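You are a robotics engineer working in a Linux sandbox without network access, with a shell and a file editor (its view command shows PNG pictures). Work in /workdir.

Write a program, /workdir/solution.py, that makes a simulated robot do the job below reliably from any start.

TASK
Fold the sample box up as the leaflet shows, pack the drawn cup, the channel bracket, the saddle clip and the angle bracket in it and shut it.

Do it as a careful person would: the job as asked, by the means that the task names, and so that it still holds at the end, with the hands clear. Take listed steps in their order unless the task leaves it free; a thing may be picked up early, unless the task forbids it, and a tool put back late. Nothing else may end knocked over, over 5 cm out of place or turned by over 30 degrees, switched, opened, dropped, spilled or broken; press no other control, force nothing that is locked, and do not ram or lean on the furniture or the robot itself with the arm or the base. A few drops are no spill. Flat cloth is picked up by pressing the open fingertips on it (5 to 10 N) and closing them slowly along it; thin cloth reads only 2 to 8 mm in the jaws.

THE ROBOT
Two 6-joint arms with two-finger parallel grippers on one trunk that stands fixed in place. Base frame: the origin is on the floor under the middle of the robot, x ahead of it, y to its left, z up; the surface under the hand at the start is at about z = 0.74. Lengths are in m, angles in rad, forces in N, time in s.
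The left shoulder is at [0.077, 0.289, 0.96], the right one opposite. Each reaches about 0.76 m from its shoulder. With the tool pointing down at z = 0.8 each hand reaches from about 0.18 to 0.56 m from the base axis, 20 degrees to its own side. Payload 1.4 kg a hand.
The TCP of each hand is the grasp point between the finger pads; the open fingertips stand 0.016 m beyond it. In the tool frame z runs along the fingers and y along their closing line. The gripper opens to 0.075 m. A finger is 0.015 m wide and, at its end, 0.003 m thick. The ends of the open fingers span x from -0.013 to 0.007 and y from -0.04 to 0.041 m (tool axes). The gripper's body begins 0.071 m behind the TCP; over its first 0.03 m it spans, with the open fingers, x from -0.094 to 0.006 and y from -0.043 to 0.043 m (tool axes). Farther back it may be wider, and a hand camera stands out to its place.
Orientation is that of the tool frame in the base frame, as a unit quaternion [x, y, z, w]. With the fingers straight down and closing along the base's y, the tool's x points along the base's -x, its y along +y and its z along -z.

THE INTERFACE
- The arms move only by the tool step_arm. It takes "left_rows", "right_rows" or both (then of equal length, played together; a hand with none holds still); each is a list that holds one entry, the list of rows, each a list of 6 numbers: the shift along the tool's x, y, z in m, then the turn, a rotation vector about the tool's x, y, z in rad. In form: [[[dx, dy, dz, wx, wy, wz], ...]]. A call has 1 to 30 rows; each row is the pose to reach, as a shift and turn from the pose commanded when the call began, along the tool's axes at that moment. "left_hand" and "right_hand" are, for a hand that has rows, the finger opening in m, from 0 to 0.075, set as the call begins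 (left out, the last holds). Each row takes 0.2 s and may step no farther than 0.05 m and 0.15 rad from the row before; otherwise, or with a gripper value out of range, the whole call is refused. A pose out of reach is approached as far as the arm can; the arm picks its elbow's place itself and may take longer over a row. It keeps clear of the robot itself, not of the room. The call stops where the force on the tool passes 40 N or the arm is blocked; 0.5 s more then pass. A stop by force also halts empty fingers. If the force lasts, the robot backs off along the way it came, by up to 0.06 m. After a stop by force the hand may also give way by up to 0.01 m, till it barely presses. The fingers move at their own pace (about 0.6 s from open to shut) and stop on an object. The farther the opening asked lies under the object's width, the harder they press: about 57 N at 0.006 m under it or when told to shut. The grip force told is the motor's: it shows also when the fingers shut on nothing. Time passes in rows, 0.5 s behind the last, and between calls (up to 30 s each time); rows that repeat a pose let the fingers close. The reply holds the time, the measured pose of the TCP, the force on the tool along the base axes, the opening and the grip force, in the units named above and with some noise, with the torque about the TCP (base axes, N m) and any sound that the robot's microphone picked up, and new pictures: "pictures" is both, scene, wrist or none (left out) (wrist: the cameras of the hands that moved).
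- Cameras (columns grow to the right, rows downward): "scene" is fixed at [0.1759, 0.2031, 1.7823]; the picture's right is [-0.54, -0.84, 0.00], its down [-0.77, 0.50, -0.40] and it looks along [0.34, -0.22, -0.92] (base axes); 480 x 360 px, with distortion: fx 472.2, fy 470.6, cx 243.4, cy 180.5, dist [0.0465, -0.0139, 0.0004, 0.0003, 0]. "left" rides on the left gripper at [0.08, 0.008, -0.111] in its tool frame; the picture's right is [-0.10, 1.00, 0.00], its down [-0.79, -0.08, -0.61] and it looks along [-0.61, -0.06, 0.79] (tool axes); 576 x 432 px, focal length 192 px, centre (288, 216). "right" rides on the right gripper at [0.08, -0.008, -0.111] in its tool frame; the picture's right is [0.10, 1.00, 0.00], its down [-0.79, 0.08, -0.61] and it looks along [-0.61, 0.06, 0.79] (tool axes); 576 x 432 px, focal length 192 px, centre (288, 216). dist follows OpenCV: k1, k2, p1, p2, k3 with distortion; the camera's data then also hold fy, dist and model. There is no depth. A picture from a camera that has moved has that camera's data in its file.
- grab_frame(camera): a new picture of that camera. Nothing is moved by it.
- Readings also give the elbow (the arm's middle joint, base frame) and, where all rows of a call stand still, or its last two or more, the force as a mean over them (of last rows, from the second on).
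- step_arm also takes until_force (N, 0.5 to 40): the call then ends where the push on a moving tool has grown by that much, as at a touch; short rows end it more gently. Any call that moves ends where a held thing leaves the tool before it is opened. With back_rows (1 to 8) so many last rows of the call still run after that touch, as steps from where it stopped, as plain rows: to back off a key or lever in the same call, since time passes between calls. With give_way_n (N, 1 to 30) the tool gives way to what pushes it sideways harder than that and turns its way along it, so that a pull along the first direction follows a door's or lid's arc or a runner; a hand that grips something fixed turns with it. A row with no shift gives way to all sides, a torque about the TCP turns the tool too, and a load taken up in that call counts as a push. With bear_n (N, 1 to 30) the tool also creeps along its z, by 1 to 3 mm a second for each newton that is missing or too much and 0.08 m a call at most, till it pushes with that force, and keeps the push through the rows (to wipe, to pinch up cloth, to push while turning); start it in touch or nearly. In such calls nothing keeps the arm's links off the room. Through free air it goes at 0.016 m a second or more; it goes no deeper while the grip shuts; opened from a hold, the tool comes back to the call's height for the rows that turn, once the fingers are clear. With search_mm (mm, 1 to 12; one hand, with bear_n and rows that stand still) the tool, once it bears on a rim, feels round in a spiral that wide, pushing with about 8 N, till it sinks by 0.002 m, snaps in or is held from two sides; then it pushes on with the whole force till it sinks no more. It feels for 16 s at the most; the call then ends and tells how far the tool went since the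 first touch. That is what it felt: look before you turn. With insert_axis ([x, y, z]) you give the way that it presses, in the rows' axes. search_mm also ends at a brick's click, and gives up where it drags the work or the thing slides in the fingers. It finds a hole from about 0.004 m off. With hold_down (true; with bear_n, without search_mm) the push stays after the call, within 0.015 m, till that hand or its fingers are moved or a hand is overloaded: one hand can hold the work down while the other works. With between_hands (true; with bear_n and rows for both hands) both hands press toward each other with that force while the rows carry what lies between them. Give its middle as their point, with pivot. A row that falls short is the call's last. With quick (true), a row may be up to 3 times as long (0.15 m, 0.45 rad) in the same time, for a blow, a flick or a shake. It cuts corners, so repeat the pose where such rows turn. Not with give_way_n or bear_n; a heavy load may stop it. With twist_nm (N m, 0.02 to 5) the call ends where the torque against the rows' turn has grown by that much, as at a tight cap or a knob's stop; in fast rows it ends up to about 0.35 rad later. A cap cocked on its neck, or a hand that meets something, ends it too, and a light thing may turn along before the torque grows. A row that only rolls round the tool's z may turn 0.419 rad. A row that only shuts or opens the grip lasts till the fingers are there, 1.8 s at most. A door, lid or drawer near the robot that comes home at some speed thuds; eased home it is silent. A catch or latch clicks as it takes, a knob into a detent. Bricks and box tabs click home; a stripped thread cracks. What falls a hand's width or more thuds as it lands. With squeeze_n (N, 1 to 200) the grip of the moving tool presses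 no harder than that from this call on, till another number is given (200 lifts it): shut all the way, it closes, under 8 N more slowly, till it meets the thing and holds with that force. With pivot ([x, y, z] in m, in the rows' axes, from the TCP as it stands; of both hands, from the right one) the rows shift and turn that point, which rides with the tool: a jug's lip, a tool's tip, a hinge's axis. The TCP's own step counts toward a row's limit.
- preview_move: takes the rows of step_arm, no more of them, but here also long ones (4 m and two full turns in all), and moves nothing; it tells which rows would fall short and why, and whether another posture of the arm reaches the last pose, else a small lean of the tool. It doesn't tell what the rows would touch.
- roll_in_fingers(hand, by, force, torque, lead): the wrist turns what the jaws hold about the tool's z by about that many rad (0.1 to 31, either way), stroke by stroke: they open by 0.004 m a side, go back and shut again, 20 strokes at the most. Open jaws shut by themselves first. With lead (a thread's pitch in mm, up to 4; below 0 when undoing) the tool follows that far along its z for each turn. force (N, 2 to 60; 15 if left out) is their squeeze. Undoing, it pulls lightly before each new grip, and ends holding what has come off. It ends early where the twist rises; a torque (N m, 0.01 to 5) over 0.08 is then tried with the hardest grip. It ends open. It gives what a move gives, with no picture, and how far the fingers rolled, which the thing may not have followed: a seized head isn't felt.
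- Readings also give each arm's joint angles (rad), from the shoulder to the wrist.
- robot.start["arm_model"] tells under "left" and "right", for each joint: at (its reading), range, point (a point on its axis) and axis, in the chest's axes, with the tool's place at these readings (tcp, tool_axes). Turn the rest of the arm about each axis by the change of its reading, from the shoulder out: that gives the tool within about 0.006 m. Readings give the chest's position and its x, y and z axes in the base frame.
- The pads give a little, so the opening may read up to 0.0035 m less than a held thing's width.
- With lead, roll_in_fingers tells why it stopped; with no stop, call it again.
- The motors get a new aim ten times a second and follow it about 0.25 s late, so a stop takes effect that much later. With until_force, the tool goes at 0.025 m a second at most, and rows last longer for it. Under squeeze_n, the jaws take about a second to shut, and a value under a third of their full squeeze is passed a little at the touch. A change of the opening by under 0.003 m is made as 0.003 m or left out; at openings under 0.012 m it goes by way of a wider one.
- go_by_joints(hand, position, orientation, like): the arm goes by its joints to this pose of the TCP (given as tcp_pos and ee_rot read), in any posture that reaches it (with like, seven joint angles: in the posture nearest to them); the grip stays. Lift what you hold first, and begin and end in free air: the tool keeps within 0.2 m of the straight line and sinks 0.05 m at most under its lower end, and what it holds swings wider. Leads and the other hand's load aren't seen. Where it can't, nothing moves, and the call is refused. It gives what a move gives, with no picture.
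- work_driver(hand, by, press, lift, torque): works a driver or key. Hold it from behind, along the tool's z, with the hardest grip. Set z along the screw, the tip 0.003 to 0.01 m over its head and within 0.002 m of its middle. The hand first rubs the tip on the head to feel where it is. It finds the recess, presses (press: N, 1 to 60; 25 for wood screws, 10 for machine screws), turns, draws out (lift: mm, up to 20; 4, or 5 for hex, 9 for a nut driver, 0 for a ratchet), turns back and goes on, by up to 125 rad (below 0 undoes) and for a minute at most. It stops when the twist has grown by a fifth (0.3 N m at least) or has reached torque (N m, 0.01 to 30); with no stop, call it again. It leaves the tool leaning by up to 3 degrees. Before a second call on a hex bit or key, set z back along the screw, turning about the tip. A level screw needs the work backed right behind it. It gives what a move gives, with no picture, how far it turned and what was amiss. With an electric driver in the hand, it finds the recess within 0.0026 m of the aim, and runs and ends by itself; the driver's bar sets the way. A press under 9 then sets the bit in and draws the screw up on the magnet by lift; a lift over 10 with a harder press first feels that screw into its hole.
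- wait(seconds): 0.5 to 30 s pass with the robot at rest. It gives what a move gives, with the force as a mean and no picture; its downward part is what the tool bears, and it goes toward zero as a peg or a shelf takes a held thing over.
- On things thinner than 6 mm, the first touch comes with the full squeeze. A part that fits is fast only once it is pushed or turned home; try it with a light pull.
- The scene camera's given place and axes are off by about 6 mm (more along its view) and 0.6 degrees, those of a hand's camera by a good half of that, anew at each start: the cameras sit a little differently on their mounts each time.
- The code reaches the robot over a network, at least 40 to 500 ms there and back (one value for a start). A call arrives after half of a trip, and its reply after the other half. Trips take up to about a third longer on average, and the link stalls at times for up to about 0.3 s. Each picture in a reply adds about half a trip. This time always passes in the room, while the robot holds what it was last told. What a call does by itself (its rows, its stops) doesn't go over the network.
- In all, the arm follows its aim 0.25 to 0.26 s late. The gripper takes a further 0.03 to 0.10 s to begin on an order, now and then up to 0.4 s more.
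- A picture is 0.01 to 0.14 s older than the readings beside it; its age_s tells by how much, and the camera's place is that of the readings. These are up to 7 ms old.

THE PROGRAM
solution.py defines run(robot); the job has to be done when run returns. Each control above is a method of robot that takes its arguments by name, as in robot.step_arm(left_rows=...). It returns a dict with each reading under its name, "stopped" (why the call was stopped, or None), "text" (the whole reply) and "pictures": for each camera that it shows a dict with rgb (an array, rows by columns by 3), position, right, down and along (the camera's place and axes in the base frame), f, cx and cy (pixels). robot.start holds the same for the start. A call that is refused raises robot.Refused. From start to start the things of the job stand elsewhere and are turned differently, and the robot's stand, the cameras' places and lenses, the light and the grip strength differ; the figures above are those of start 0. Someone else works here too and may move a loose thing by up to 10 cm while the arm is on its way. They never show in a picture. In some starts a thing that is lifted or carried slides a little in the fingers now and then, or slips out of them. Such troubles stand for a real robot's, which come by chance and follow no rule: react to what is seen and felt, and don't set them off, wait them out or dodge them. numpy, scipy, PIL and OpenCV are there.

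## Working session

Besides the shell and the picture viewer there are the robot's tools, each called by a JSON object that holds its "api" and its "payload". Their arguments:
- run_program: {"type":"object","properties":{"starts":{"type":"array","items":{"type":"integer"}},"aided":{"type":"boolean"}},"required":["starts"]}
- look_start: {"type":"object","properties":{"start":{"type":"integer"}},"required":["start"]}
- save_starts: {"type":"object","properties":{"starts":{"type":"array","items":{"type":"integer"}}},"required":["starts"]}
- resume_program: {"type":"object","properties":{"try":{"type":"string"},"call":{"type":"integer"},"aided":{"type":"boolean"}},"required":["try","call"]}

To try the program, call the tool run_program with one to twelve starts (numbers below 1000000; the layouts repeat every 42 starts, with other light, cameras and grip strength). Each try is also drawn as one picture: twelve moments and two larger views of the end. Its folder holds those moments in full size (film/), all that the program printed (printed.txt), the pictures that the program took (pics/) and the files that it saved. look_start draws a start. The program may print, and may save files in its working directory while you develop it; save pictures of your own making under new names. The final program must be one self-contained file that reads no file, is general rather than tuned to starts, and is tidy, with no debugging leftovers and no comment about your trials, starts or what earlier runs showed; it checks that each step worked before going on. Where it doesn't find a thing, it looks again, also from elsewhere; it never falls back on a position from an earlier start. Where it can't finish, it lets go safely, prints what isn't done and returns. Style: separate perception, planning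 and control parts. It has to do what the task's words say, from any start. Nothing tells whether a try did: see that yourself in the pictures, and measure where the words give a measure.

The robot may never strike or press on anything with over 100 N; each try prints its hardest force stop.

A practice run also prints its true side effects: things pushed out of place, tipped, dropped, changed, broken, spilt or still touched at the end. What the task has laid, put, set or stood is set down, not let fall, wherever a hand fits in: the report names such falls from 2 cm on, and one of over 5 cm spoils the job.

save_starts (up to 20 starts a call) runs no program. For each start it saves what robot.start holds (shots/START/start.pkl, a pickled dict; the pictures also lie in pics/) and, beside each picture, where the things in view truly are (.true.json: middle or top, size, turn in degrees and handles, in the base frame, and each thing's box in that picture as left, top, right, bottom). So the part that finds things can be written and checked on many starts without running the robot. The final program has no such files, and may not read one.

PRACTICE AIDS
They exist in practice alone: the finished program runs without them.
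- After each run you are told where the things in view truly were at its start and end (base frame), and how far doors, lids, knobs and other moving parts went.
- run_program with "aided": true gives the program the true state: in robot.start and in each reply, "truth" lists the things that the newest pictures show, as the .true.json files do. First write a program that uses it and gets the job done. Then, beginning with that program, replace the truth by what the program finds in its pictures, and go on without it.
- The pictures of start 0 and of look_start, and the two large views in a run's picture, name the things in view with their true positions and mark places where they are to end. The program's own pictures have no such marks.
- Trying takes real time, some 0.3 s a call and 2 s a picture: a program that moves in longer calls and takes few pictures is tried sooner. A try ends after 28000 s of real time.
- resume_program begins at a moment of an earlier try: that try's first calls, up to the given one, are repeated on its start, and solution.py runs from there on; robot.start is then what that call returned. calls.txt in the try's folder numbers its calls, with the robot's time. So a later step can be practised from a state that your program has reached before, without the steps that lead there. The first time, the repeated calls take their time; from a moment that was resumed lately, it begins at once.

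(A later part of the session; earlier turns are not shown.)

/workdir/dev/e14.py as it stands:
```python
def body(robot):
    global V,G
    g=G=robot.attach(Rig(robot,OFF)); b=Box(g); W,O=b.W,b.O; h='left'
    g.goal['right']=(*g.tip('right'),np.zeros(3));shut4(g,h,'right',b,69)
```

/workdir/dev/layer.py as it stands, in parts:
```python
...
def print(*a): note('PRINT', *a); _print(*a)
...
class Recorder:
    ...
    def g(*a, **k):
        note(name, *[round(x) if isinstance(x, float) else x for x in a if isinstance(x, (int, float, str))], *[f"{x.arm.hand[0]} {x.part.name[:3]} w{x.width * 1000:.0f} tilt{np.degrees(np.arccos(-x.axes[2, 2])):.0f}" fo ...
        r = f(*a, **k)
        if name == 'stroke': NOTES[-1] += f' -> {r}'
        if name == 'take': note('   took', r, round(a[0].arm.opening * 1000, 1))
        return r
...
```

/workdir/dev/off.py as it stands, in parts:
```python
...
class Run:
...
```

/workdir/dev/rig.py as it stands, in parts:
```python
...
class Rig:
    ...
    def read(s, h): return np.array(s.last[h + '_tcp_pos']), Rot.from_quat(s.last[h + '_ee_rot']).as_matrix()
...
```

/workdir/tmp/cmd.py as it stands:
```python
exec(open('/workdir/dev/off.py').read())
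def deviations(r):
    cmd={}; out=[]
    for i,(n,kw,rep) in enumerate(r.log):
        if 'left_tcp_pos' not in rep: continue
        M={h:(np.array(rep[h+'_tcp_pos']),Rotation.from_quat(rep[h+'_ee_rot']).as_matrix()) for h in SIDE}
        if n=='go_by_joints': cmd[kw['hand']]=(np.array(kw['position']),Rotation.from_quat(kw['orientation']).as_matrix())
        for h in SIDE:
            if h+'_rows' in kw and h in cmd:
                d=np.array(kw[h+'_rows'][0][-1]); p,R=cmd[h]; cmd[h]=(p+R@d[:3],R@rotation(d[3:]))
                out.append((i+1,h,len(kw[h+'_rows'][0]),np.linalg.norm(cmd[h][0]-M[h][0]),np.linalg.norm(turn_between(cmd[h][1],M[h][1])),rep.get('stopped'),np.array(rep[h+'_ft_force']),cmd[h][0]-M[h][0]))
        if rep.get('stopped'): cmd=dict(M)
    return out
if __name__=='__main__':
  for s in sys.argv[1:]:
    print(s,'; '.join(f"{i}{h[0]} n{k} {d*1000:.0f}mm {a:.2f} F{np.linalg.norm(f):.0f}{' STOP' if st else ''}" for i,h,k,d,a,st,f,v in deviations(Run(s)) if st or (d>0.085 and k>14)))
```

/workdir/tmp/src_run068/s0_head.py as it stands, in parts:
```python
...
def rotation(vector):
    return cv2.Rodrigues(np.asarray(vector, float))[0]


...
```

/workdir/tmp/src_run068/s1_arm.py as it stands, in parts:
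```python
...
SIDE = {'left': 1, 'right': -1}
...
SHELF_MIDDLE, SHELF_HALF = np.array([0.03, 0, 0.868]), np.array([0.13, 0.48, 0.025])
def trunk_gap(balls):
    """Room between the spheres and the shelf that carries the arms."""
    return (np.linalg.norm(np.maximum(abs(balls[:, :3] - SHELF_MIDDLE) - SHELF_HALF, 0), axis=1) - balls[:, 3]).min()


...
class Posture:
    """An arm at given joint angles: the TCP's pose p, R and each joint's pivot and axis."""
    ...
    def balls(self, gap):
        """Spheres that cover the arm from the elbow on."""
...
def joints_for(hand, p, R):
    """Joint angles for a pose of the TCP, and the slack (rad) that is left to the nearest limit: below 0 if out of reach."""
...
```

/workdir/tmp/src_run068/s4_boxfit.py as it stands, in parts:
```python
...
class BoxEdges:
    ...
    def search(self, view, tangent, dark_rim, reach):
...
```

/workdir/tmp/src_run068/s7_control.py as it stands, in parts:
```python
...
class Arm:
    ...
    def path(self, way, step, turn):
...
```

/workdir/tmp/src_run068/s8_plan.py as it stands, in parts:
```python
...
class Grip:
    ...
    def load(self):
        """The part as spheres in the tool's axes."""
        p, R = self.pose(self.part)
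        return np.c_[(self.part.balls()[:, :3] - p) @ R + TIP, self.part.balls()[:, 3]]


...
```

```bash
cd /workdir; for d in runs/06[4-8]*; do python3 - $d <<'P'
import sys,re,os
d=sys.argv[1]
if not os.path.exists(d+'/notes.txt'): sys.exit()
L=open(d+'/notes.txt').read().split('\n')
step='';last='';look=''
for l in L:
    if '===' in l: step=l.split('===')[1][:16]
    elif ' look ' in l: look=re.search(r'at \S+',l)[0]
    elif '   >' not in l and l.strip(): last=l.split('] ')[-1][:30]
    if "robot's body" in l: print(d[5:],l.split(']')[0][1:],step,'|',last,'|',look,'|',l.split('>')[1][:110])
P
done
```

```text
064_start11 200 t332  2 fold up the s | stroke 16 16 -3 | at 379,49,1 |  left hand out of reach, approached as far as the arm can: row 10 (row 10: the arm would meet the robot's body
064_start11 210 t350  2 fold up the s | stroke 24 16 -3 | at 379,49,1 |  left hand out of reach, approached as far as the arm can: row 10 (row 10: the arm would meet the robot's body
064_start13 255 t460  2 fold up the s | stroke 16 16 -3 | at 386,56,2 |  left hand out of reach, approached as far as the arm can: row 11 (row 11: the arm would meet the robot's body
064_start13 265 t480  2 fold up the s | stroke 24 16 -3 | at 386,56,2 |  left hand out of reach, approached as far as the arm can: row 11 (row 11: the arm would meet the robot's body
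064_start16 246 t456  2 fold up the s | stroke 16 16 -3 | at 378,-51,-3 |  right hand out of reach, approached as far as the arm can: row 8 (row 8: the arm would meet the robot's body;
064_start16 256 t476  2 fold up the s | stroke 24 16 -3 | at 378,-51,-3 |  right hand out of reach, approached as far as the arm can: row 8 (row 8: the arm would meet the robot's body;
064_start18 252 t478  2 fold up the s | stroke 16 16 -3 | at 385,-47,-1 |  right hand out of reach, approached as far as the arm can: row 11 (row 11: the arm would meet the robot's bod
064_start18 262 t499  2 fold up the s | stroke 24 16 -3 | at 385,-47,-1 |  right hand out of reach, approached as far as the arm can: row 11 (row 11: the arm would meet the robot's bod
064_start2 261 t436  2 fold up the s | stroke 16 16 -3 | at 380,-49,-2 |  right hand out of reach, approached as far as the arm can: row 11 (row 11: the arm would meet the robot's bod
064_start2 271 t455  2 fold up the s | stroke 24 16 -3 | at 380,-49,-2 |  right hand out of reach, approached as far as the arm can: row 10 (row 10: the arm would meet the robot's bod
064_start21 127 t262  2 fold up the s | drag | at 349,-50,1 |  left hand out of reach, approached as far as the arm can: row 10 (row 10: the arm would meet the robot's body
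064_start21 163 t346  2 fold up the s | let_go | at 350,-50,1 |  left hand out of reach, approached as far as the arm can: row 10 (row 10: the arm would meet the robot's body
064_start21 230 t470  2 fold up the s | stroke 16 16 -3 | at 385,-51,0 |  right hand out of reach, approached as far as the arm can: row 11 (row 11: the arm would meet the robot's bod
064_start21 240 t492  2 fold up the s | stroke 24 16 -3 | at 385,-51,0 |  right hand out of reach, approached as far as the arm can: row 11 (row 11: the arm would meet the robot's bod
064_start21 531 t1168  6 fold the wing | stroke 16 18 -3 | at 359,-147,1 |  left hand out of reach, approached as far as the arm can: row 8 (row 8: the arm would meet the robot's body; 
064_start21 541 t1189  6 fold the wing | stroke 24 18 -3 | at 359,-147,1 |  left hand out of reach, approached as far as the arm can: row 8 (row 8: the arm would meet the robot's body; 
064_start21 866 t1830  8 pack the part | parts l38 cha 0.56 348,-47 (3m | at 383,-22,2 |  left hand out of reach, approached as far as the arm can: row 6 (row 6: the arm would meet the robot's body; 
064_start21 869 t1834  8 pack the part | take l ang w32 tilt0 | at 383,-22,2 |  left hand out of reach, approached as far as the arm can: row 1 (row 1: the arm would meet the robot's body; 
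064_start21 870 t1836  8 pack the part | take l ang w32 tilt0 | at 383,-22,2 |  left hand out of reach, approached as far as the arm can: row 1 (row 1: the arm would meet the robot's body; 
064_start21 871 t1837  8 pack the part | take l ang w32 tilt0 | at 383,-22,2 |  left hand out of reach, approached as far as the arm can: row 1 (row 1: the arm would meet the robot's body; 
064_start21 872 t1838  8 pack the part | take l ang w32 tilt0 | at 383,-22,2 |  left hand out of reach, approached as far as the arm can: row 1 (row 1: the arm would meet the robot's body; 
064_start21 874 t1841  8 pack the part | take l ang w32 tilt0 | at 383,-22,2 |  left hand out of reach, approached as far as the arm can: row 1 (row 1: the arm would meet the robot's body; 
064_start21 875 t1842  8 pack the part | take l ang w32 tilt0 | at 383,-22,2 |  left hand out of reach, approached as far as the arm can: row 1 (row 1: the arm would meet the robot's body; 
064_start21 892 t1872  8 pack the part | take l ang w2 tilt0 | at 383,-22,2 |  left hand out of reach, approached as far as the arm can: row 1 (row 1: the arm would meet the robot's body; 
064_start4 233 t362  2 fold up the s | stroke 16 16 -3 | at 385,-51,-1 |  right hand out of reach, approached as far as the arm can: row 10 (row 10: the arm would meet the robot's bod
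064_start4 243 t380  2 fold up the s | stroke 24 16 -3 | at 385,-51,-1 |  right hand out of reach, approached as far as the arm can: row 10 (row 10: the arm would meet the robot's bod
064_start41 253 t410  2 fold up the s | stroke 16 16 -3 | at 380,-54,-2 |  right hand out of reach, approached as far as the arm can: row 10 (row 10: the arm would meet the robot's bod
064_start41 262 t428  2 fold up the s | stroke 24 16 -3 | at 380,-54,-2 |  right hand out of reach, approached as far as the arm can: row 9 (row 9: the arm would meet the robot's body;
064_start7 253 t394  2 fold up the s | stroke 16 16 -3 | at 385,-44,-1 |  right hand out of reach, approached as far as the arm can: row 11 (row 11: the arm would meet the robot's bod
064_start7 263 t412  2 fold up the s | stroke 24 16 -3 | at 385,-44,-1 |  right hand out of reach, approached as far as the arm can: row 11 (row 11: the arm would meet the robot's bod
066_start10 249 t436  2 fold up the s | stroke 16 16 -3 | at 373,50,-0 |  left hand out of reach, approached as far as the arm can: row 10 (row 10: the arm would meet the robot's body
066_start10 260 t456  2 fold up the s | stroke 24 16 -3 | at 373,50,-0 |  left hand out of reach, approached as far as the arm can: row 9 (row 9: the arm would meet the robot's body; 
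066_start12 275 t457  2 fold up the s | stroke 16 16 -3 | at 369,50,0 |  left hand out of reach, approached as far as the arm can: row 9 (row 9: the arm would meet the robot's body; 
066_start12 284 t474  2 fold up the s | stroke 24 16 -3 | at 369,50,0 |  left hand out of reach, approached as far as the arm can: row 9 (row 9: the arm would meet the robot's body; 
066_start14 297 t596  2 fold up the s | stroke 16 16 -3 | at 372,51,-0 |  left hand out of reach, approached as far as the arm can: row 7 (row 7: the arm would meet the robot's body; 
066_start14 307 t617  2 fold up the s | stroke 24 16 -3 | at 372,51,-0 |  left hand out of reach, approached as far as the arm can: row 8 (row 8: the arm would meet the robot's body; 
066_start14 623 t1286  6 fold the wing | stroke 16 18 -3 | at 373,149,0 |  right hand out of reach, approached as far as the arm can: row 10 (row 10: the arm would meet the robot's bod
066_start14 634 t1309  6 fold the wing | stroke 24 18 -3 | at 373,149,0 |  right hand out of reach, approached as far as the arm can: row 10 (row 10: the arm would meet the robot's bod
066_start15 198 t384  2 fold up the s | stroke 16 16 -3 | at 385,-48,0 |  right hand out of reach, approached as far as the arm can: row 11 (row 11: the arm would meet the robot's bod
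066_start15 209 t406  2 fold up the s | stroke 24 16 -3 | at 385,-48,0 |  right hand out of reach, approached as far as the arm can: row 11 (row 11: the arm would meet the robot's bod
066_start17 212 t348  2 fold up the s | stroke 16 16 -3 | at 383,50,1 |  left hand out of reach, approached as far as the arm can: row 10 (row 10: the arm would meet the robot's body
066_start17 223 t366  2 fold up the s | stroke 24 16 -3 | at 383,50,1 |  left hand out of reach, approached as far as the arm can: row 10 (row 10: the arm would meet the robot's body
066_start19 199 t373  2 fold up the s | stroke 16 16 -3 | at 389,51,1 |  left hand out of reach, approached as far as the arm can: row 11 (row 11: the arm would meet the robot's body
066_start20 253 t396  2 fold up the s | stroke 16 16 -3 | at 379,-51,-1 |  right hand out of reach, approached as far as the arm can: row 9 (row 9: the arm would meet the robot's body;
066_start20 264 t413  2 fold up the s | stroke 24 16 -3 | at 379,-51,-1 |  right hand out of reach, approached as far as the arm can: row 9 (row 9: the arm would meet the robot's body;
066_start22 233 t381  2 fold up the s | stroke 16 16 -3 | at 387,51,-0 |  left hand out of reach, approached as far as the arm can: row 8 (row 8: the arm would meet the robot's body; 
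066_start22 244 t398  2 fold up the s | stroke 24 16 -3 | at 387,51,-0 |  left hand out of reach, approached as far as the arm can: row 8 (row 8: the arm would meet the robot's body; 
066_start25 251 t425  2 fold up the s | stroke 16 16 -3 | at 386,-48,0 |  right hand out of reach, approached as far as the arm can: row 9 (row 9: the arm would meet the robot's body;
066_start25 260 t443  2 fold up the s | stroke 24 16 -3 | at 386,-48,0 |  right hand out of reach, approached as far as the arm can: row 10 (row 10: the arm would meet the robot's bod
066_start25 856 t1321  6 fold the wing | stroke 16 18 -3 | at 383,-143,-0 |  left hand out of reach, approached as far as the arm can: row 11 (row 11: the arm would meet the robot's body
066_start25 867 t1340  6 fold the wing | stroke 24 18 -3 | at 383,-143,-0 |  left hand out of reach, approached as far as the arm can: row 11 (row 11: the arm would meet the robot's body
066_start27 221 t373  2 fold up the s | stroke 16 16 -3 | at 384,-44,-1 |  right hand out of reach, approached as far as the arm can: row 10 (row 10: the arm would meet the robot's bod
066_start27 232 t393  2 fold up the s | stroke 24 16 -3 | at 384,-44,-1 |  right hand out of reach, approached as far as the arm can: row 10 (row 10: the arm would meet the robot's bod
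068_start13179 274 t483  2 fold up the s | stroke 16 16 -3 | at 373,50,-0 |  left hand out of reach, approached as far as the arm can: row 8 (row 8: the arm would meet the robot's body; 
068_start13179 282 t500  2 fold up the s | stroke 16 16 -5 | at 373,50,-0 |  left hand out of reach, approached as far as the arm can: row 7 (row 7: the arm would meet the robot's body; 
068_start13179 293 t520  2 fold up the s | stroke 24 16 -3 | at 373,50,-0 |  left hand out of reach, approached as far as the arm can: row 8 (row 8: the arm would meet the robot's body; 
068_start22 229 t364  2 fold up the s | stroke 16 16 -3 | at 376,51,3 |  left hand out of reach, approached as far as the arm can: row 6 (row 6: the arm would meet the robot's body; 
068_start22 240 t382  2 fold up the s | stroke 16 16 -5 | at 376,51,3 |  left hand out of reach, approached as far as the arm can: row 6 (row 6: the arm would meet the robot's body; 
068_start22 249 t398  2 fold up the s | stroke 16 16 -2 | at 376,51,3 |  left hand out of reach, approached as far as the arm can: row 6 (row 6: the arm would meet the robot's body; 
068_start22 260 t415  2 fold up the s | stroke 24 16 -3 | at 376,51,3 |  left hand out of reach, approached as far as the arm can: row 6 (row 6: the arm would meet the robot's body; 
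068_start22 268 t430  2 fold up the s | stroke 24 16 -5 | at 376,51,3 |  left hand out of reach, approached as far as the arm can: row 5 (row 5: the arm would meet the robot's body; 
068_start22 277 t447  2 fold up the s | stroke 24 16 -2 | at 376,51,3 |  left hand out of reach, approached as far as the arm can: row 7 (row 7: the arm would meet the robot's body; 
068_start22 623 t1041  6 fold the wing | stroke 16 18 -3 | at 377,156,-1 |  right hand out of reach, approached as far as the arm can: row 9 (row 9: the arm would meet the robot's body;
068_start22 634 t1059  6 fold the wing | stroke 24 18 -3 | at 377,156,-1 |  right hand out of reach, approached as far as the arm can: row 9 (row 9: the arm would meet the robot's body;
068_start22 645 t1077  6 fold the wing | stroke 24 18 -5 | at 377,156,-1 |  right hand out of reach, approached as far as the arm can: row 9 (row 9: the arm would meet the robot's body;
068_start22 656 t1096  6 fold the wing | stroke 24 18 -2 | at 377,156,-1 |  right hand out of reach, approached as far as the arm can: row 10 (row 10: the arm would meet the robot's bod
068_start32668 246 t404  2 fold up the s | stroke 16 16 -3 | at 374,-51,1 |  right hand out of reach, approached as far as the arm can: row 8 (row 8: the arm would meet the robot's body;
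068_start32668 257 t423  2 fold up the s | stroke 24 16 -3 | at 374,-51,1 |  right hand out of reach, approached as far as the arm can: row 8 (row 8: the arm would meet the robot's body;
068_start4274 268 t476  2 fold up the s | stroke 16 16 -3 | at 377,-52,-2 |  right hand out of reach, approached as far as the arm can: row 10 (row 10: the arm would meet the robot's bod
068_start4274 279 t497  2 fold up the s | stroke 24 16 -3 | at 377,-52,-2 |  right hand out of reach, approached as far as the arm can: row 10 (row 10: the arm would meet the robot's bod
068_start63035 229 t350  2 fold up the s | stroke 16 16 -3 | at 375,-47,-0 |  right hand out of reach, approached as far as the arm can: row 10 (row 10: the arm would meet the robot's bod
068_start63035 238 t367  2 fold up the s | stroke 24 16 -3 | at 375,-47,-0 |  right hand out of reach, approached as far as the arm can: row 10 (row 10: the arm would meet the robot's bod
068_start840039 236 t400  2 fold up the s | stroke 16 16 -3 | at 380,-51,-2 |  right hand out of reach, approached as far as the arm can: row 9 (row 9: the arm would meet the robot's body;
068_start840039 246 t417  2 fold up the s | stroke 24 16 -3 | at 380,-51,-2 |  right hand out of reach, approached as far as the arm can: row 9 (row 9: the arm would meet the robot's body;
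068_start840039 546 t972  6 fold the wing | stroke 16 18 -3 | at 385,-151,1 |  left hand out of reach, approached as far as the arm can: row 11 (row 11: the arm would meet the robot's body
068_start840039 555 t990  6 fold the wing | stroke 24 18 -3 | at 385,-151,1 |  left hand out of reach, approached as far as the arm can: row 11 (row 11: the arm would meet the robot's body
068_start995 252 t429  2 fold up the s | stroke 16 16 -3 | at 385,-47,-2 |  right hand out of reach, approached as far as the arm can: row 11 (row 11: the arm would meet the robot's bod
068_start995 262 t447  2 fold up the s | stroke 24 16 -3 | at 385,-47,-2 |  right hand out of reach, approached as far as the arm can: row 11 (row 11: the arm would meet the robot's bodTraceback (most recent call last):
  File "<stdin>", line 8, in <module>
TypeError: 'NoneType' object is not subscriptable
```

```bash
cd /workdir; cat tmp/blk.py; cat tmp/lg.py; cat tmp/ed.py
```

```text
exec(open('/workdir/tmp/cmd.py').read().split("if __name__")[0])
for s in sys.argv[1:]:
    r=Run(s); D=deviations(r); out=[]
    for k,(i,h,n,d,a,st,f,v) in enumerate(D):
        kw=r.log[i-1][1]
        if r.log[i-2][1].get('squeeze_n')==12 and r.log[i-2][1].get(h+'_hand')==0.02:
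            out.append(f"{i} n{n} {d*1000:.0f}/{a:.2f} g{r.log[i-2][2][h+'_finger_gap']*1000:.0f}>{r.log[i-1][2][h+'_finger_gap']*1000:.0f} dt{r.log[i-1][2]['clock']-r.log[i-2][2]['clock']:.1f}{' STOP' if st else ''}")
    print(s,'; '.join(out))
import sys
exec(open('/workdir/dev/off.py').read())
r=Run(sys.argv[1]); notes=open(r.dir+'/notes.txt').read().split('\n'); c0=int(notes[0][1:].split()[0]) if 'survey' not in notes[0] and 'find the' not in notes[0] else 0
hand={'r':'right','l':'left'}[sys.argv[2]]; a,b=int(sys.argv[3]),int(sys.argv[4]); names=[{'fw':'front wall','wt':'wall top','iw':'inner wall','ls':'left side','rs':'right side','lfe':'left front ear','rfe':'right front ear','lbe':'left back ear','rbe':'right back ear','bw':'back wall','fl':'lid flap','lw':'left lid wing','rw':'right lid wing'}.get(n,n) for n in sys.argv[5:]]
lk=[l for l in r.dump['looks'] if l[0]+c0<=a]; box=mkbox(lk[-1][4]); T={}
for i,(n,kw,rep) in enumerate(r.log):
    for t in rep.get('truth') or []: T[t['name']]=t
    if not a<=i+c0+1<=b or hand+'_joint angles' not in rep: continue
    P={}
    for h in SIDE:
        goal,point,err=rep['arms'][h]; q=np.delete(rep[h+'_joint angles'],2); P[h]=Posture(h,q+err)
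    goal,point,err=rep['arms'][hand]; p=P[hand].p+P[hand].R@point
    gap=balls_apart(*[P[h].balls(rep[h+'_finger_gap']) for h in SIDE])
    I=lambda v: ','.join(str(int(round(x))) for x in v)
    print(i+c0+1,n[:1]+str(len(kw.get(hand+'_rows',[[]])[0])),'G',I(box.local(goal[0])),'at',I(box.local(p)),'F',I(goal[2]@box.axes),'ft',I(np.array(rep[hand+'_ft_force'])@box.axes),'g%.0f'%(rep[hand+'_finger_gap']*1000),*(['rot',I(np.degrees(turn_between(goal[1],P[hand].R))),'ap%.0f'%(gap*1000),'sl%.2f'%joints_for(hand,P[hand].p,P[hand].R)[1]] if os.environ.get('X') else []),rep.get('stopped') and 'STOP' or '|',I([T['sample box '+n]['now'] for n in names]))
def sub(f,a,b,n=1):
    s=open(f).read(); assert s.count(a)>=1,(f,a); open(f,'w').write(s.replace(a,b) if n==0 else s.replace(a,b,n))
def between(f,a,b,new):
    s=open(f).read(); i=s.index(a); k=s.index(b,i+1); open(f,'w').write(s[:i]+new+s[k:])
W='/workdir/src/'; c=W+'s7_control.py'; m=W+'s9a_moves.py'; j=W+'s9b_job.py'; e=W+'s6_eyes.py'; p=W+'s8_plan.py'; v=W+'s3_view.py'; a=W+'s1_arm.py'; pf=W+'s5_partfind.py'; bf=W+'s4_boxfit.py'; bx=W+'s2_box.py'; pt=W+'s2b_parts.py'; h=W+'s0_head.py'
```

```bash
cd /workdir; cat tmp/cmd.py; cat dev/off.py; grep -n "robot's body" runs/068_start22/notes.txt | head -3; python3 - <<'P'
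import pickle
L=pickle.load(open('/workdir/runs/068_start22/log.pkl','rb'))[0]
print(L[228][2]['text'][:900])
P
```

```text
exec(open('/workdir/dev/off.py').read())
def deviations(r):
    cmd={}; out=[]
    for i,(n,kw,rep) in enumerate(r.log):
        if 'left_tcp_pos' not in rep: continue
        M={h:(np.array(rep[h+'_tcp_pos']),Rotation.from_quat(rep[h+'_ee_rot']).as_matrix()) for h in SIDE}
        if n=='go_by_joints': cmd[kw['hand']]=(np.array(kw['position']),Rotation.from_quat(kw['orientation']).as_matrix())
        for h in SIDE:
            if h+'_rows' in kw and h in cmd:
                d=np.array(kw[h+'_rows'][0][-1]); p,R=cmd[h]; cmd[h]=(p+R@d[:3],R@rotation(d[3:]))
                out.append((i+1,h,len(kw[h+'_rows'][0]),np.linalg.norm(cmd[h][0]-M[h][0]),np.linalg.norm(turn_between(cmd[h][1],M[h][1])),rep.get('stopped'),np.array(rep[h+'_ft_force']),cmd[h][0]-M[h][0]))
        if rep.get('stopped'): cmd=dict(M)
    return out
if __name__=='__main__':
  for s in sys.argv[1:]:
    print(s,'; '.join(f"{i}{h[0]} n{k} {d*1000:.0f}mm {a:.2f} F{np.linalg.norm(f):.0f}{' STOP' if st else ''}" for i,h,k,d,a,st,f,v in deviations(Run(s)) if st or (d>0.085 and k>14)))
import glob,pickle,time,os,sys
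for f in sorted(glob.glob('/workdir/src/s[0-8]*.py')): exec(open(f).read())
np.set_printoptions(precision=2,suppress=True,linewidth=190)
class Run:
    def __init__(s,name):
        s.dir=sorted(glob.glob(f'/workdir/runs/{name}*'),key=len)[0]; s.log,s.dump=pickle.load(open(s.dir+'/log.pkl','rb'))
        s.files={c:sorted(glob.glob(f'{s.dir}/pics/*_{c}.png'),key=lambda f:int(os.path.basename(f).split('_')[0])) for c in ('scene','left','right')}
        s.first={c:len(f)-sum(k[0]==c for k in s.dump.get('views',{})) for c,f in s.files.items()}
    def truth(s,n=None):
        T={}
        for _,_,r in s.log[:n]:
            for t in r.get('truth') or []: T[t['name']]=t
        return T
    def view(s,cam,i,cal=None):
        n,q,tint,balls,*dr=s.dump['views'][cam,i]; shot=dict(s.log[n-1][2]['pictures'][cam]); shot['rgb']=cv2.imread(s.files[cam][i-1+s.first[cam]])[...,::-1].copy()
        v=View(cam,shot,tint,q,dr[0] if dr else np.zeros(6)); v.index=i; v.n=n
        if cal: cal.place(v)
        v.mask(np.vstack([b[:-6 if h==cam else None] for h,b in balls.items()])); return v
def mkbox(d): return Box(d['middle'],d['yaw'],d['mirror'],d['folds'])
def mkcal(d): c=Calibration(); c.values=d['values'].copy(); return c
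def tile(ims,n,path='/workdir/tmp/a.png'):
    h=max(i.shape[0] for i in ims);w=max(i.shape[1] for i in ims)
    W=np.zeros((h*((len(ims)+n-1)//n),w*n,3),np.uint8)
    for k,i in enumerate(ims): W[h*(k//n):h*(k//n)+i.shape[0],w*(k%n):w*(k%n)+i.shape[1]]=i
    cv2.imwrite(path,W[...,::-1])
def overlay(v,box,sc=1.5):
    im=cv2.resize(v.rgb,None,fx=sc,fy=sc,interpolation=cv2.INTER_CUBIC); im=(im*(0.6+0.4*cv2.resize(v.free,im.shape[1::-1]))[...,None]).astype('uint8'); e=BoxEdges(v,box,4)
    for (x,y),a,w in zip((e.pixel+.5)*sc,e.agreement(1.8),e.weight):
        if w>0: cv2.circle(im,(int(x),int(y)),1,(0,255,0) if a>0.5 else (255,0,0),-1)
    return im
37:[229 t364]    > left hand out of reach, approached as far as the arm can: row 6 (row 6: the arm would meet the robot's body; short by 0.007 m and 0.035 rad) -> False
39:[240 t382]    > left hand out of reach, approached as far as the arm can: row 6 (row 6: the arm would meet the robot's body; short by 0.008 m and 0.035 rad) -> False
41:[249 t398]    > left hand out of reach, approached as far as the arm can: row 6 (row 6: the arm would meet the robot's body; short by 0.003 m and 0.017 rad) -> True
clock: 364.2
left_tcp_pos: [0.2433, 0.1125, 0.7545]
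left_ee_rot: [0.663, 0.745, -0.055, 0.046]
left_ft_force: [-0.3, 1.6, 11.3]
left_torque: [-0.01, -0.44, -0.05]
left_finger_gap: 0.0738
left_grasp_force: 0.0
left_joint angles: [0.831, 0.405, 0.0, 2.346, 0.286, 1.471, -0.618]
left_elbow: [0.1439, 0.2083, 1.2031]
left hand out of reach, approached as far as the arm can: row 6 (row 6: the arm would meet the robot's body; short by 0.007 m and 0.035 rad)
right_tcp_pos: [0.3529, -0.0389, 0.7429]
right_ee_rot: [0.118, 0.943, 0.308, 0.036]
right_ft_force: [-1.6, -1.2, 23.4]
right_torque: [0.2, -0.08, -0.04]
right_finger_gap: 0.0
right_grasp_force: 43.7
right_joint angles: [0.461, 0.7, 0.0, 2.154, -0.154, 1.103, 0.817]
right_elbow: [0.2298, -0.2151, 1.1618]
left joints allow a turn about the tool's z of: [0.0, -0.524]
chest position: [-0.0004, -0.0001, 0.9599]
chest axes: [[1.0, 0.0, 0.0004], [0
```

```bash
cd /workdir; cat > tmp/body.py <<'P'
exec(open('/workdir/dev/off.py').read())
import re
def rows_of(r):
    cmd={}
    for i,(n,kw,rep) in enumerate(r.log):
        if 'left_tcp_pos' not in rep: continue
        M={h:(np.array(rep[h+'_tcp_pos']),Rotation.from_quat(rep[h+'_ee_rot']).as_matrix()) for h in SIDE}
        if n=='go_by_joints': cmd[kw['hand']]=(np.array(kw['position']),Rotation.from_quat(kw['orientation']).as_matrix())
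        for h in SIDE:
            if h+'_rows' in kw and h in cmd:
                p,R=cmd[h]; rows=[(p+R@np.array(d[:3]),R@rotation(d[3:])) for d in kw[h+'_rows'][0]]; cmd[h]=rows[-1]
                yield i+1,h,rows,rep
                if h+' hand out of reach' in rep['text']: del cmd[h]
        if rep.get('stopped'): cmd={}
if __name__=='__main__':
  for s in sys.argv[1:]:
    r=Run(s)
    for i,h,rows,rep in rows_of(r):
        m=re.search(h+r" hand out of reach.*?row (\d+): the arm would meet the robot's body; short by (\S+) m and (\S+) rad",rep['text'])
        if m:
            k=int(m[1])-1; out=[]
            for p,R in rows[max(k-1,0):k+1]:
                q=joints_for(h,p,R)[0]; P=Posture(h,q); B=P.balls(rep[h+'_finger_gap']); g=np.linalg.norm(np.maximum(abs(B[:,:3]-SHELF_MIDDLE)-SHELF_HALF,0),axis=1)-B[:,3]; j=g.argmin()
                out.append(f"gap {g[j]*1000:.0f} ball{j}/{len(B)} {np.round(B[j,:3]*1000)} minx {(B[:,0]-B[:,3]).min()*1000:.0f} p{np.round(p*1000)}")
            print(s,i,h[0],f'{k+1}/{len(rows)}',m[2],m[3],' || '.join(out), np.round(q,2))
P
python3 tmp/body.py 068_start22 068_start13179 064_start21 068_start995 066_start25 064_start16 066_start14
```

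```text
068_start22 229 l 6/12 0.007 0.035 gap 29 ball57/66 [200. 122. 819.] minx 153 p[223. 126. 742.] || gap 26 ball57/66 [196. 125. 817.] minx 154 p[216. 129. 740.] [ 0.83  0.46  2.38  0.31  1.43 -0.61]
068_start22 240 l 6/12 0.008 0.035 gap 29 ball57/66 [199. 124. 817.] minx 152 p[223. 127. 741.] || gap 26 ball57/66 [195. 127. 815.] minx 153 p[216. 131. 738.] [ 0.83  0.45  2.4   0.28  1.43 -0.61]
068_start22 249 l 6/12 0.003 0.017 gap 28 ball41/66 [184.  94. 807.] minx 157 p[224. 126. 743.] || gap 28 ball41/66 [180.  97. 805.] minx 159 p[218. 129. 741.] [ 0.81  0.46  2.36  0.33  1.4  -0.63]
068_start22 260 l 6/12 0.008 0.035 gap 28 ball41/66 [180.  93. 805.] minx 153 p[222. 124. 742.] || gap 26 ball57/66 [195. 124. 818.] minx 154 p[215. 128. 740.] [ 0.83  0.46  2.38  0.31  1.41 -0.62]
068_start22 268 l 5/12 0.003 0.017 gap 30 ball57/66 [202. 119. 819.] minx 148 p[228. 123. 743.] || gap 28 ball57/66 [197. 123. 817.] minx 150 p[221. 127. 740.] [ 0.85  0.44  2.39  0.27  1.46 -0.6 ]
068_start22 277 l 7/12 0.008 0.035 gap 28 ball41/66 [180.  97. 805.] minx 159 p[218. 129. 741.] || gap 26 ball57/66 [195. 128. 817.] minx 157 p[212. 133. 738.] [ 0.81  0.47  2.37  0.34  1.38 -0.63]
068_start22 623 r 9/12 0.007 0.017 gap 33 ball59/66 [ 199. -133.  810.] minx 163 p[ 218. -141.  733.] || gap 30 ball59/66 [ 194. -136.  808.] minx 158 p[ 211. -145.  731.] [ 0.82  0.52  2.36  0.35  1.44 -0.66]
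068_start22 634 r 9/12 0.005 0.017 gap 33 ball59/66 [ 199. -133.  810.] minx 164 p[ 218. -140.  733.] || gap 30 ball59/66 [ 194. -136.  809.] minx 159 p[ 211. -145.  731.] [ 0.82  0.52  2.36  0.35  1.44 -0.66]
068_start22 645 r 9/12 0.009 0.035 gap 32 ball59/66 [ 197. -136.  808.] minx 162 p[ 217. -143.  731.] || gap 30 ball59/66 [ 192. -139.  807.] minx 156 p[ 209. -147.  729.] [ 0.82  0.51  2.38  0.33  1.43 -0.67]
068_start22 656 r 10/12 0.009 0.035 gap 32 ball59/66 [ 198. -136.  810.] minx 161 p[ 214. -144.  732.] || gap 30 ball59/66 [ 193. -139.  808.] minx 156 p[ 207. -148.  730.] [ 0.81  0.53  2.35  0.38  1.42 -0.68]
068_start13179 274 l 8/12 0.007 0.017 gap 27 ball48/66 [199.  44. 821.] minx 149 p[223. 113. 735.] || gap 25 ball48/66 [195.  47. 818.] minx 151 p[216. 118. 732.] [ 0.87  0.47  2.39  0.25  1.42 -0.68]
068_start13179 282 l 7/12 0.003 0.017 gap 28 ball48/66 [201.  42. 822.] minx 145 p[229. 112. 737.] || gap 26 ball48/66 [196.  45. 819.] minx 146 p[222. 116. 734.] [ 0.89  0.46  2.4   0.21  1.46 -0.66]
068_start13179 293 l 8/12 0.008 0.035 gap 27 ball48/66 [200.  43. 822.] minx 149 p[222. 113. 736.] || gap 25 ball48/66 [195.  47. 819.] minx 151 p[216. 117. 733.] [ 0.87  0.47  2.39  0.25  1.42 -0.67]
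064_start21 127 l 10/13 0.017 0.052 gap 20 ball65/66 [177. 122. 803.] minx 153 p[268. 106. 688.] || gap 20 ball65/66 [171. 127. 801.] minx 147 p[259. 115. 682.] [ 0.49  0.73  2.39 -0.12  1.32  0.76]
064_start21 163 l 10/13 0.01 0.035 gap 20 ball65/66 [179. 120. 804.] minx 155 p[270. 104. 688.] || gap 20 ball65/66 [173. 125. 801.] minx 149 p[260. 114. 682.] [ 0.49  0.74  2.38 -0.12  1.32  0.76]
064_start21 230 r 11/12 0.008 0.035 gap 33 ball50/66 [202. -53. 814.] minx 161 p[ 217. -123.  726.] || gap 32 ball50/66 [198. -57. 811.] minx 156 p[ 210. -127.  724.] [ 0.82  0.53  2.37  0.29  1.34 -0.72]
064_start21 240 r 11/12 0.006 0.017 gap 34 ball50/66 [202. -55. 813.] minx 161 p[ 218. -126.  726.] || gap 32 ball50/66 [197. -59. 810.] minx 156 p[ 211. -130.  724.] [ 0.82  0.53  2.37  0.29  1.36 -0.74]
064_start21 531 l 8/12 0.008 0.035 gap 27 ball48/66 [199.  65. 821.] minx 156 p[217. 137. 736.] || gap 25 ball48/66 [195.  68. 819.] minx 156 p[210. 141. 734.] [ 0.81  0.46  2.42  0.29  1.4  -0.72]
064_start21 541 l 8/12 0.006 0.017 gap 28 ball48/66 [202.  66. 822.] minx 158 p[217. 137. 736.] || gap 26 ball48/66 [197.  69. 820.] minx 157 p[210. 141. 734.] [ 0.8   0.46  2.42  0.29  1.38 -0.72]
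064_start21 866 l 6/7 0.011 0.0 gap 1 ball40/66 [176. 411. 895.] minx 81 p[209. 441. 837.] || gap -0 ball40/66 [175. 411. 871.] minx 98 p[208. 440. 813.] [-0.55  0.04  2.51  0.66  1.55 -1.55]
064_start21 892 l 1/1 0.004 0.017 gap -8 ball24/66 [166. 448. 840.] minx 117 p[201. 429. 784.] [-0.87  0.26  2.43  0.53  1.55  0.5 ]
068_start995 252 r 11/12 0.009 0.035 gap 37 ball65/66 [ 221. -231.  836.] minx 162 p[ 218. -132.  726.] || gap 33 ball65/66 [ 216. -233.  835.] minx 157 p[ 211. -136.  724.] [ 0.81  0.54  2.35  0.31  1.4  -0.61]
068_start995 262 r 11/12 0.005 0.017 gap 38 ball65/66 [ 221. -233.  837.] minx 164 p[ 220. -135.  727.] || gap 34 ball65/66 [ 217. -236.  836.] minx 159 p[ 213. -139.  725.] [ 0.8   0.54  2.35  0.32  1.4  -0.61]
066_start25 251 r 9/12 0.004 0.017 gap 33 ball27/66 [187. -55. 807.] minx 164 p[ 220. -130.  732.] || gap 32 ball50/66 [202. -60. 815.] minx 159 p[ 213. -134.  730.] [ 0.8   0.51  2.36  0.33  1.37 -0.72]
066_start25 260 r 10/12 0.011 0.035 gap 33 ball27/66 [185. -60. 806.] minx 161 p[ 215. -134.  730.] || gap 31 ball50/66 [200. -65. 814.] minx 155 p[ 208. -138.  728.] [ 0.79  0.52  2.36  0.34  1.34 -0.74]
066_start25 856 l 11/12 0.004 0.017 gap 35 ball57/66 [200. 154. 808.] minx 163 p[211. 156. 729.] || gap 33 ball57/66 [195. 157. 807.] minx 158 p[204. 160. 727.] [ 0.72  0.53  2.39  0.37  1.32 -0.8 ]
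066_start25 867 l 11/12 0.009 0.035 gap 33 ball54/66 [199. 128. 810.] minx 161 p[208. 154. 729.] || gap 31 ball57/66 [193. 155. 807.] minx 155 p[201. 158. 727.] [ 0.74  0.53  2.39  0.37  1.32 -0.78]
064_start16 246 r 8/12 0.005 0.017 gap 33 ball59/66 [ 201. -126.  813.] minx 158 p[ 224. -131.  736.] || gap 30 ball65/66 [ 214. -234.  843.] minx 159 p[ 217. -135.  734.] [ 0.82  0.47  2.39  0.28  1.43 -0.59]
064_start16 256 r 8/12 0.009 0.035 gap 31 ball59/66 [ 199. -124.  814.] minx 156 p[ 221. -129.  737.] || gap 27 ball65/66 [ 211. -232.  844.] minx 156 p[ 214. -133.  734.] [ 0.83  0.47  2.39  0.28  1.43 -0.58]
066_start14 297 l 7/12 0.004 0.017 gap 26 ball48/66 [201.  42. 826.] minx 146 p[231. 108. 740.] || gap 24 ball48/66 [197.  45. 823.] minx 147 p[225. 112. 737.] [ 0.88  0.45  2.39  0.23  1.44 -0.73]
066_start14 307 l 8/12 0.005 0.017 gap 27 ball48/66 [200.  47. 823.] minx 149 p[227. 115. 736.] || gap 24 ball48/66 [196.  50. 820.] minx 151 p[221. 119. 734.] [ 0.86  0.46  2.4   0.23  1.42 -0.73]
066_start14 623 r 10/12 0.008 0.035 gap 31 ball59/66 [ 198. -147.  813.] minx 162 p[ 211. -155.  734.] || gap 28 ball59/66 [ 193. -150.  811.] minx 157 p[ 204. -159.  732.] [ 0.75  0.51  2.39  0.38  1.38 -0.65]
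066_start14 634 r 10/12 0.005 0.017 gap 33 ball59/66 [ 201. -149.  812.] minx 164 p[ 214. -157.  734.] || gap 30 ball59/66 [ 196. -152.  811.] minx 159 p[ 207. -161.  732.] [ 0.73  0.51  2.39  0.38  1.38 -0.67]
```

```bash
cd /workdir; cat > tmp/body2.py <<'P'
exec(open('/workdir/tmp/body.py').read().split("if __name__")[0])
ok=[];bad=[]
for d in sorted(glob.glob('/workdir/runs/06[468]_start*')):
    r=Run(os.path.basename(d))
    for i,h,rows,rep in rows_of(r):
        m=re.search(h+r" hand out of reach.*?row (\d+): the arm would meet the robot's body; short by (\S+) m and (\S+) rad",rep['text'])
        if not m and (rep.get('stopped') or 'out of reach' in rep['text']): continue
        k=int(m[1])-1 if m else len(rows)
        best=None
        for n,(p,R) in enumerate(rows[:k+1]):
            if p[0]>0.3: continue
            P=Posture(h,joints_for(h,p,R)[0]); B=P.balls(rep[h+'_finger_gap']); g=np.linalg.norm(np.maximum(abs(B[:,:3]-SHELF_MIDDLE)-SHELF_HALF,0),axis=1)-B[:,3]; j=g.argmin()
            rec=(g[j],j,*B[j,:3],d[14:],i,h,rep[h+'_finger_gap'],p,R)
            if n==k: bad.append(rec)
            elif best is None or g[j]<best[0]: best=rec
        if best and best[0]<0.06: ok.append(best)
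pickle.dump((ok,bad),open('/workdir/tmp/body.pkl','wb'))
print(len(ok),len(bad))
print('bad',sorted(round(b[0]*1000) for b in bad))
for o in sorted(ok,key=lambda o:o[0])[:40]: print(round(o[0]*1000),o[1],np.round(np.array(o[2:5])*1000),o[5:8],round(o[8]*1000))
P
python3 tmp/body2.py
```

```text
1252 72
bad [-8, 0, 20, 20, 24, 24, 25, 25, 25, 26, 26, 26, 26, 26, 26, 26, 27, 27, 27, 27, 28, 28, 28, 28, 28, 29, 29, 29, 30, 30, 30, 30, 30, 30, 30, 30, 30, 31, 31, 31, 31, 31, 31, 31, 31, 31, 31, 31, 31, 32, 32, 32, 32, 32, 32, 32, 32, 33, 33, 33, 33, 33, 33, 34, 34, 34, 35, 35, 35, 35, 36, 36]
-6 24 [167. 449. 838.] ('064_start21', 889, 'left') 50
0 24 [175. 452. 845.] ('064_start21', 890, 'left') 50
1 40 [176. 411. 895.] ('064_start21', 866, 'left') 68
3 24 [178. 456. 845.] ('064_start21', 891, 'left') 50
5 65 [ 189. -384.  876.] ('068_start995', 84, 'right') 39
5 65 [189. -28. 892.] ('066_start15', 83, 'right') 39
5 65 [ 189. -385.  877.] ('068_start995', 83, 'right') 64
5 65 [189. -28. 891.] ('066_start15', 82, 'right') 64
6 65 [190. -29. 890.] ('066_start15', 79, 'right') 64
7 65 [191. 428. 877.] ('064_start21', 846, 'left') 48
8 65 [ 192. -287.  868.] ('064_start11', 95, 'right') 0
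8 65 [ 192. -387.  873.] ('068_start995', 80, 'right') 64
8 65 [192. -24. 892.] ('066_start15', 80, 'right') 64
9 65 [ 192. -386.  900.] ('068_start995', 76, 'right') 64
9 65 [192. 429. 902.] ('064_start21', 845, 'left') 48
9 65 [193. -24. 891.] ('066_start15', 81, 'right') 64
9 65 [191. -25. 905.] ('066_start15', 84, 'right') 39
10 65 [ 194. -312.  884.] ('066_start27', 126, 'right') 39
10 65 [ 194. -387.  876.] ('068_start995', 82, 'right') 64
10 65 [ 191. -385.  909.] ('068_start995', 73, 'right') 64
10 65 [189. 427. 912.] ('064_start21', 839, 'left') 48
11 65 [ 195. -312.  884.] ('066_start27', 125, 'right') 64
11 65 [193. 431. 903.] ('064_start21', 842, 'left') 48
11 65 [195. 320. 868.] ('064_start21', 113, 'left') 0
12 65 [196. 284. 900.] ('064_start31', 74, 'left') 48
12 65 [196. 430. 883.] ('064_start21', 848, 'left') 23
12 65 [196. 430. 889.] ('064_start21', 849, 'left') 23
12 65 [ 195. -286.  904.] ('064_start11', 94, 'right') 0
13 65 [197. 430. 883.] ('064_start21', 847, 'left') 48
13 65 [ 197. -384.  886.] ('068_start995', 85, 'right') 39
13 65 [ 196. -387.  902.] ('068_start995', 79, 'right') 64
13 65 [196. 429. 905.] ('064_start21', 844, 'left') 48
13 65 [ 197. -386.  880.] ('068_start995', 81, 'right') 64
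14 65 [ 190. -282.  916.] ('068_start13179', 76, 'right') 70
14 65 [ 198. -166.  876.] ('066_start27', 79, 'right') 54
14 65 [ 198. -166.  876.] ('066_start27', 80, 'right') 30
14 65 [188. -21. 918.] ('066_start15', 75, 'right') 64
14 65 [ 196. -386.  906.] ('068_start995', 77, 'right') 64
14 65 [ 198. -166.  877.] ('066_start27', 78, 'right') 54
15 65 [ 199. -168.  874.] ('066_start27', 76, 'right') 54
```

```bash
cd /workdir; cat > tmp/body3.py <<'P'
exec(open('/workdir/dev/off.py').read())
import collections
ok,bad=pickle.load(open('/workdir/tmp/body.pkl','rb'))
runs={}
def label(name,i):
    if name not in runs: runs[name]=[(int(l[1:].split()[0]),l.split('] ')[1]) for l in open(f'/workdir/runs/{name}/notes.txt') if l.startswith('[') and '   >' not in l and '] look' not in l and '] parts' not in l and '   took' not in l]
    return [t for n,t in runs[name] if n<i][-1].split()[0]
def gap(o):
    P=Posture(o[7],joints_for(o[7],o[9],o[10])[0]); B=P.balls(o[8])[:-6]; return trunk_gap(B)
print('bad',sorted(round(gap(b)*1000) for b in bad))
C=collections.defaultdict(list)
for o in ok:
    g=gap(o)
    if g<0.042: C[label(o[5],o[6]),o[9][2]<0.745].append(round(g*1000))
for k,v in C.items(): print(k,len(v),sorted(v)[:30])
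P
python3 tmp/body3.py
```

```text
bad [-8, 0, 24, 24, 25, 25, 25, 26, 26, 26, 26, 26, 26, 26, 27, 27, 27, 28, 28, 28, 28, 28, 28, 29, 29, 29, 30, 30, 30, 30, 30, 30, 30, 30, 30, 31, 31, 31, 31, 31, 31, 31, 31, 31, 31, 31, 31, 32, 32, 32, 32, 32, 32, 32, 32, 33, 33, 33, 33, 33, 34, 34, 35, 35, 35, 35, 36, 36, 36, 37, 87, 89]
('===', np.False_) 2 [26, 41]
('drag', np.False_) 3 [27, 39, 40]
('stroke', np.False_) 121 [22, 23, 25, 26, 27, 27, 27, 27, 27, 27, 27, 28, 28, 29, 29, 29, 29, 30, 30, 30, 30, 30, 30, 31, 31, 31, 31, 31, 31, 32]
('stroke', np.True_) 110 [26, 27, 27, 27, 27, 28, 28, 28, 28, 28, 29, 29, 29, 29, 29, 29, 30, 30, 31, 31, 31, 31, 32, 32, 32, 32, 32, 32, 32, 32]
('set_down', np.False_) 4 [1, 35, 37, 38]
('take', np.False_) 8 [-6, 0, 3, 37, 38, 39, 39, 40]
('push_over', np.False_) 23 [33, 35, 36, 36, 36, 37, 37, 38, 38, 38, 39, 39, 39, 40, 40, 40, 40, 40, 40, 41, 41, 42, 42]
('slide', np.False_) 1 [42]
```

```bash
cd /workdir; cat > tmp/body4.py <<'P'
exec(open('/workdir/dev/off.py').read())
from scipy.optimize import minimize
ok,bad=pickle.load(open('/workdir/tmp/body.pkl','rb'))
sel=lambda L:[o for o in L if abs(o[9][1])<0.22 and o[9][2]<0.78 and o[9][0]<0.25]
ok,bad=sel(ok),sel(bad); print(len(ok),len(bad))
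def feats(o):
    s=SIDE[o[7]]; p,R=o[9],o[10]; q=joints_for(o[7],p,R)[0]
    return dict(x=p[0],y=p[1]*s,z=p[2],rx=R[0,0],ry=R[0,1]*s,rz=R[0,2],zx=R[2,0],zy=R[2,1]*s,gap=o[8],left=s,**{f'q{i}':q[i] for i in range(6)})
F=[feats(o) for o in ok+bad]; y=np.r_[np.ones(len(ok)),-np.ones(len(bad))]
res=[]
for n in (1,2,3):
  res=[]
  for ks in itertools.combinations(F[0],n):
    X=np.array([[f[k] for k in ks] for f in F]); m,s=X.mean(0),X.std(0)+1e-9; Z=np.c_[(X-m)/s,np.ones(len(X))]
    w=minimize(lambda w:np.logaddexp(0,-y*(Z@w)).sum()+1e-3*w@w,np.zeros(n+1),method='BFGS').x
    res.append((np.logaddexp(0,-y*(Z@w)).sum(),(y*(Z@w)<0).sum(),ks,w[:-1]/s/abs(w[0]/s[0]),(w[-1]-(w[:-1]/s)@m)/abs(w[0]/s[0])))
  for r in sorted(res,key=lambda r:r[0])[:4]: print(round(r[0],1),*r[1:3],np.round(r[3],4).tolist(),round(r[4],4))
P
python3 tmp/body4.py
```

```text
198 68
89.1 38 ('x',) [1.0] -0.2135
125.2 60 ('q2',) [-1.0] 2.3865
133.1 68 ('gap',) [-1.0] 0.076
145.2 68 ('q0',) [-1.0] 0.8927
47.2 23 ('x', 'zy') [1.0, -0.0747] -0.2267
49.1 22 ('x', 'rz') [1.0, -0.0739] -0.2263
65.0 25 ('x', 'gap') [1.0, -1.215] -0.1263
65.9 28 ('x', 'q0') [1.0, -0.105] -0.1292
22.4 11 ('x', 'zy', 'gap') [1.0, -0.0706, -0.5401] -0.1871
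25.5 10 ('x', 'rz', 'gap') [1.0, -0.0685, -0.568] -0.1844
44.1 23 ('x', 'gap', 'q1') [1.0, -0.9139, 0.0843] -0.1909
44.1 20 ('x', 'rx', 'zy') [1.0, -0.0086, -0.0756] -0.2275
```

```bash
cd /workdir; python3 - <<'P'
import pickle,glob,re,collections
C=collections.Counter()
for d in sorted(glob.glob('/workdir/runs/06[468]_start*')):
    L=pickle.load(open(d+'/log.pkl','rb'))[0]
    for i,(n,kw,rep) in enumerate(L):
        for l in rep['text'].split('\n'):
            if 'out of reach' in l:
                h=l.split()[0]; nr=len(kw[h+'_rows'][0]) if h+'_rows' in kw else 0
                key=re.sub(r'[\d.]+','#',l.split(':',1)[1])[:110]
                C[key]+=1
                if C[key]<=4: print(d[14:],i+1,nr,'rows dt',round(rep['clock']-[x for x in L[:i] if 'clock' in x[2]][-1][2]['clock'],1),l[40:200])
print(C)
P
```

```text
064_start11 200 12 rows dt 2.7 r as the arm can: row 10 (row 10: the arm would meet the robot's body; short by 0.004 m and 0.017 rad)
064_start11 210 12 rows dt 2.6 r as the arm can: row 10 (row 10: the arm would meet the robot's body; short by 0.008 m and 0.017 rad)
064_start13 255 12 rows dt 3.0 r as the arm can: row 11 (row 11: the arm would meet the robot's body; short by 0.006 m and 0.017 rad)
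064_start13 265 12 rows dt 3.0 r as the arm can: row 11 (row 11: the arm would meet the robot's body; short by 0.006 m and 0.017 rad)
064_start21 883 11 rows dt 3.6 r as the arm can: row 4 (row 4: joint 4 at its end (1 is at the shoulder); short by 0.018 m and 0.017 rad)
064_start21 886 20 rows dt 3.8 r as the arm can: row 1 (row 1: joint 4 at its end (1 is at the shoulder); short by 0.038 m and 0.017 rad)
064_start21 887 12 rows dt 2.1 r as the arm can: row 5 (row 5: joint 4 at its end (1 is at the shoulder); short by 0.009 m and 0.052 rad)
066_start14 783 13 rows dt 3.7 ar as the arm can: row 13 (row 13: the arm would meet the other arm; short by 0.005 m and 0.017 rad)
066_start15 640 13 rows dt 3.4 r as the arm can: row 13 (row 13: the arm would meet the other arm; short by 0.004 m and 0.0 rad)
066_start17 712 13 rows dt 3.2 ar as the arm can: row 13 (row 13: the arm would meet the other arm; short by 0.008 m and 0.017 rad)
066_start19 637 13 rows dt 3.5 ar as the arm can: row 13 (row 13: the arm would meet the other arm; short by 0.005 m and 0.0 rad)
Counter({" row # (row #: the arm would meet the robot's body; short by # m and # rad)": 78, ' row # (row #: the arm would meet the other arm; short by # m and # rad)': 5, ' row # (row #: joint # at its end (# is at the shoulder); short by # m and # rad)': 3})
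```

```bash
cd /workdir; cat > tmp/body5.py <<'P'
exec(open('/workdir/dev/off.py').read())
ok,bad=pickle.load(open('/workdir/tmp/body.pkl','rb'))
sel=lambda L:[o for o in L if abs(o[9][1])<0.3 and o[9][2]<0.8]
def col(o):
    P=Posture(o[7],joints_for(o[7],o[9],o[10])[0]); B=P.balls(o[8]); B=B[12:]
    g=np.linalg.norm(np.maximum(abs(B[:,:3]-(0.03,0,0.6))-(0.13,0.2,0.25),0),axis=1)-B[:,3]; return round(g.min()*1000),g.argmin()
print('bad',sorted(col(o)[0] for o in sel(bad))); print('ok',sorted(col(o)[0] for o in sel(ok))[:80])
print([(col(o),round(o[9][1]*1000)) for o in sel(bad) if col(o)[0]>4])
P
python3 tmp/body5.py
```

```text
bad [-13, -11, -6, -6, -5, -5, -5, -5, -5, -5, -5, -5, -5, -5, -4, -4, -4, -4, -4, -4, -4, -4, -4, -4, -4, -4, -4, -4, -4, -3, -3, -3, -3, -3, -3, -3, -3, -3, -3, -3, -3, -2, -2, -2, -2, -2, -2, -2, -2, -2, -2, -2, -1, -1, -1, -1, -1, -1, -1, -1, -1, -1, -1, -1, 0, 0, 0, 0, 1, 1]
ok [-7, -5, -1, -1, -1, -1, 0, 0, 0, 0, 0, 0, 0, 0, 0, 0, 0, 1, 1, 1, 1, 1, 1, 1, 1, 1, 1, 1, 1, 1, 1, 1, 1, 1, 1, 2, 2, 2, 2, 2, 2, 2, 2, 2, 2, 2, 2, 2, 2, 2, 2, 2, 2, 3, 3, 3, 3, 3, 3, 3, 3, 3, 3, 3, 3, 3, 3, 3, 3, 4, 4, 4, 4, 4, 4, 4, 4, 4, 4, 4]
[]
```

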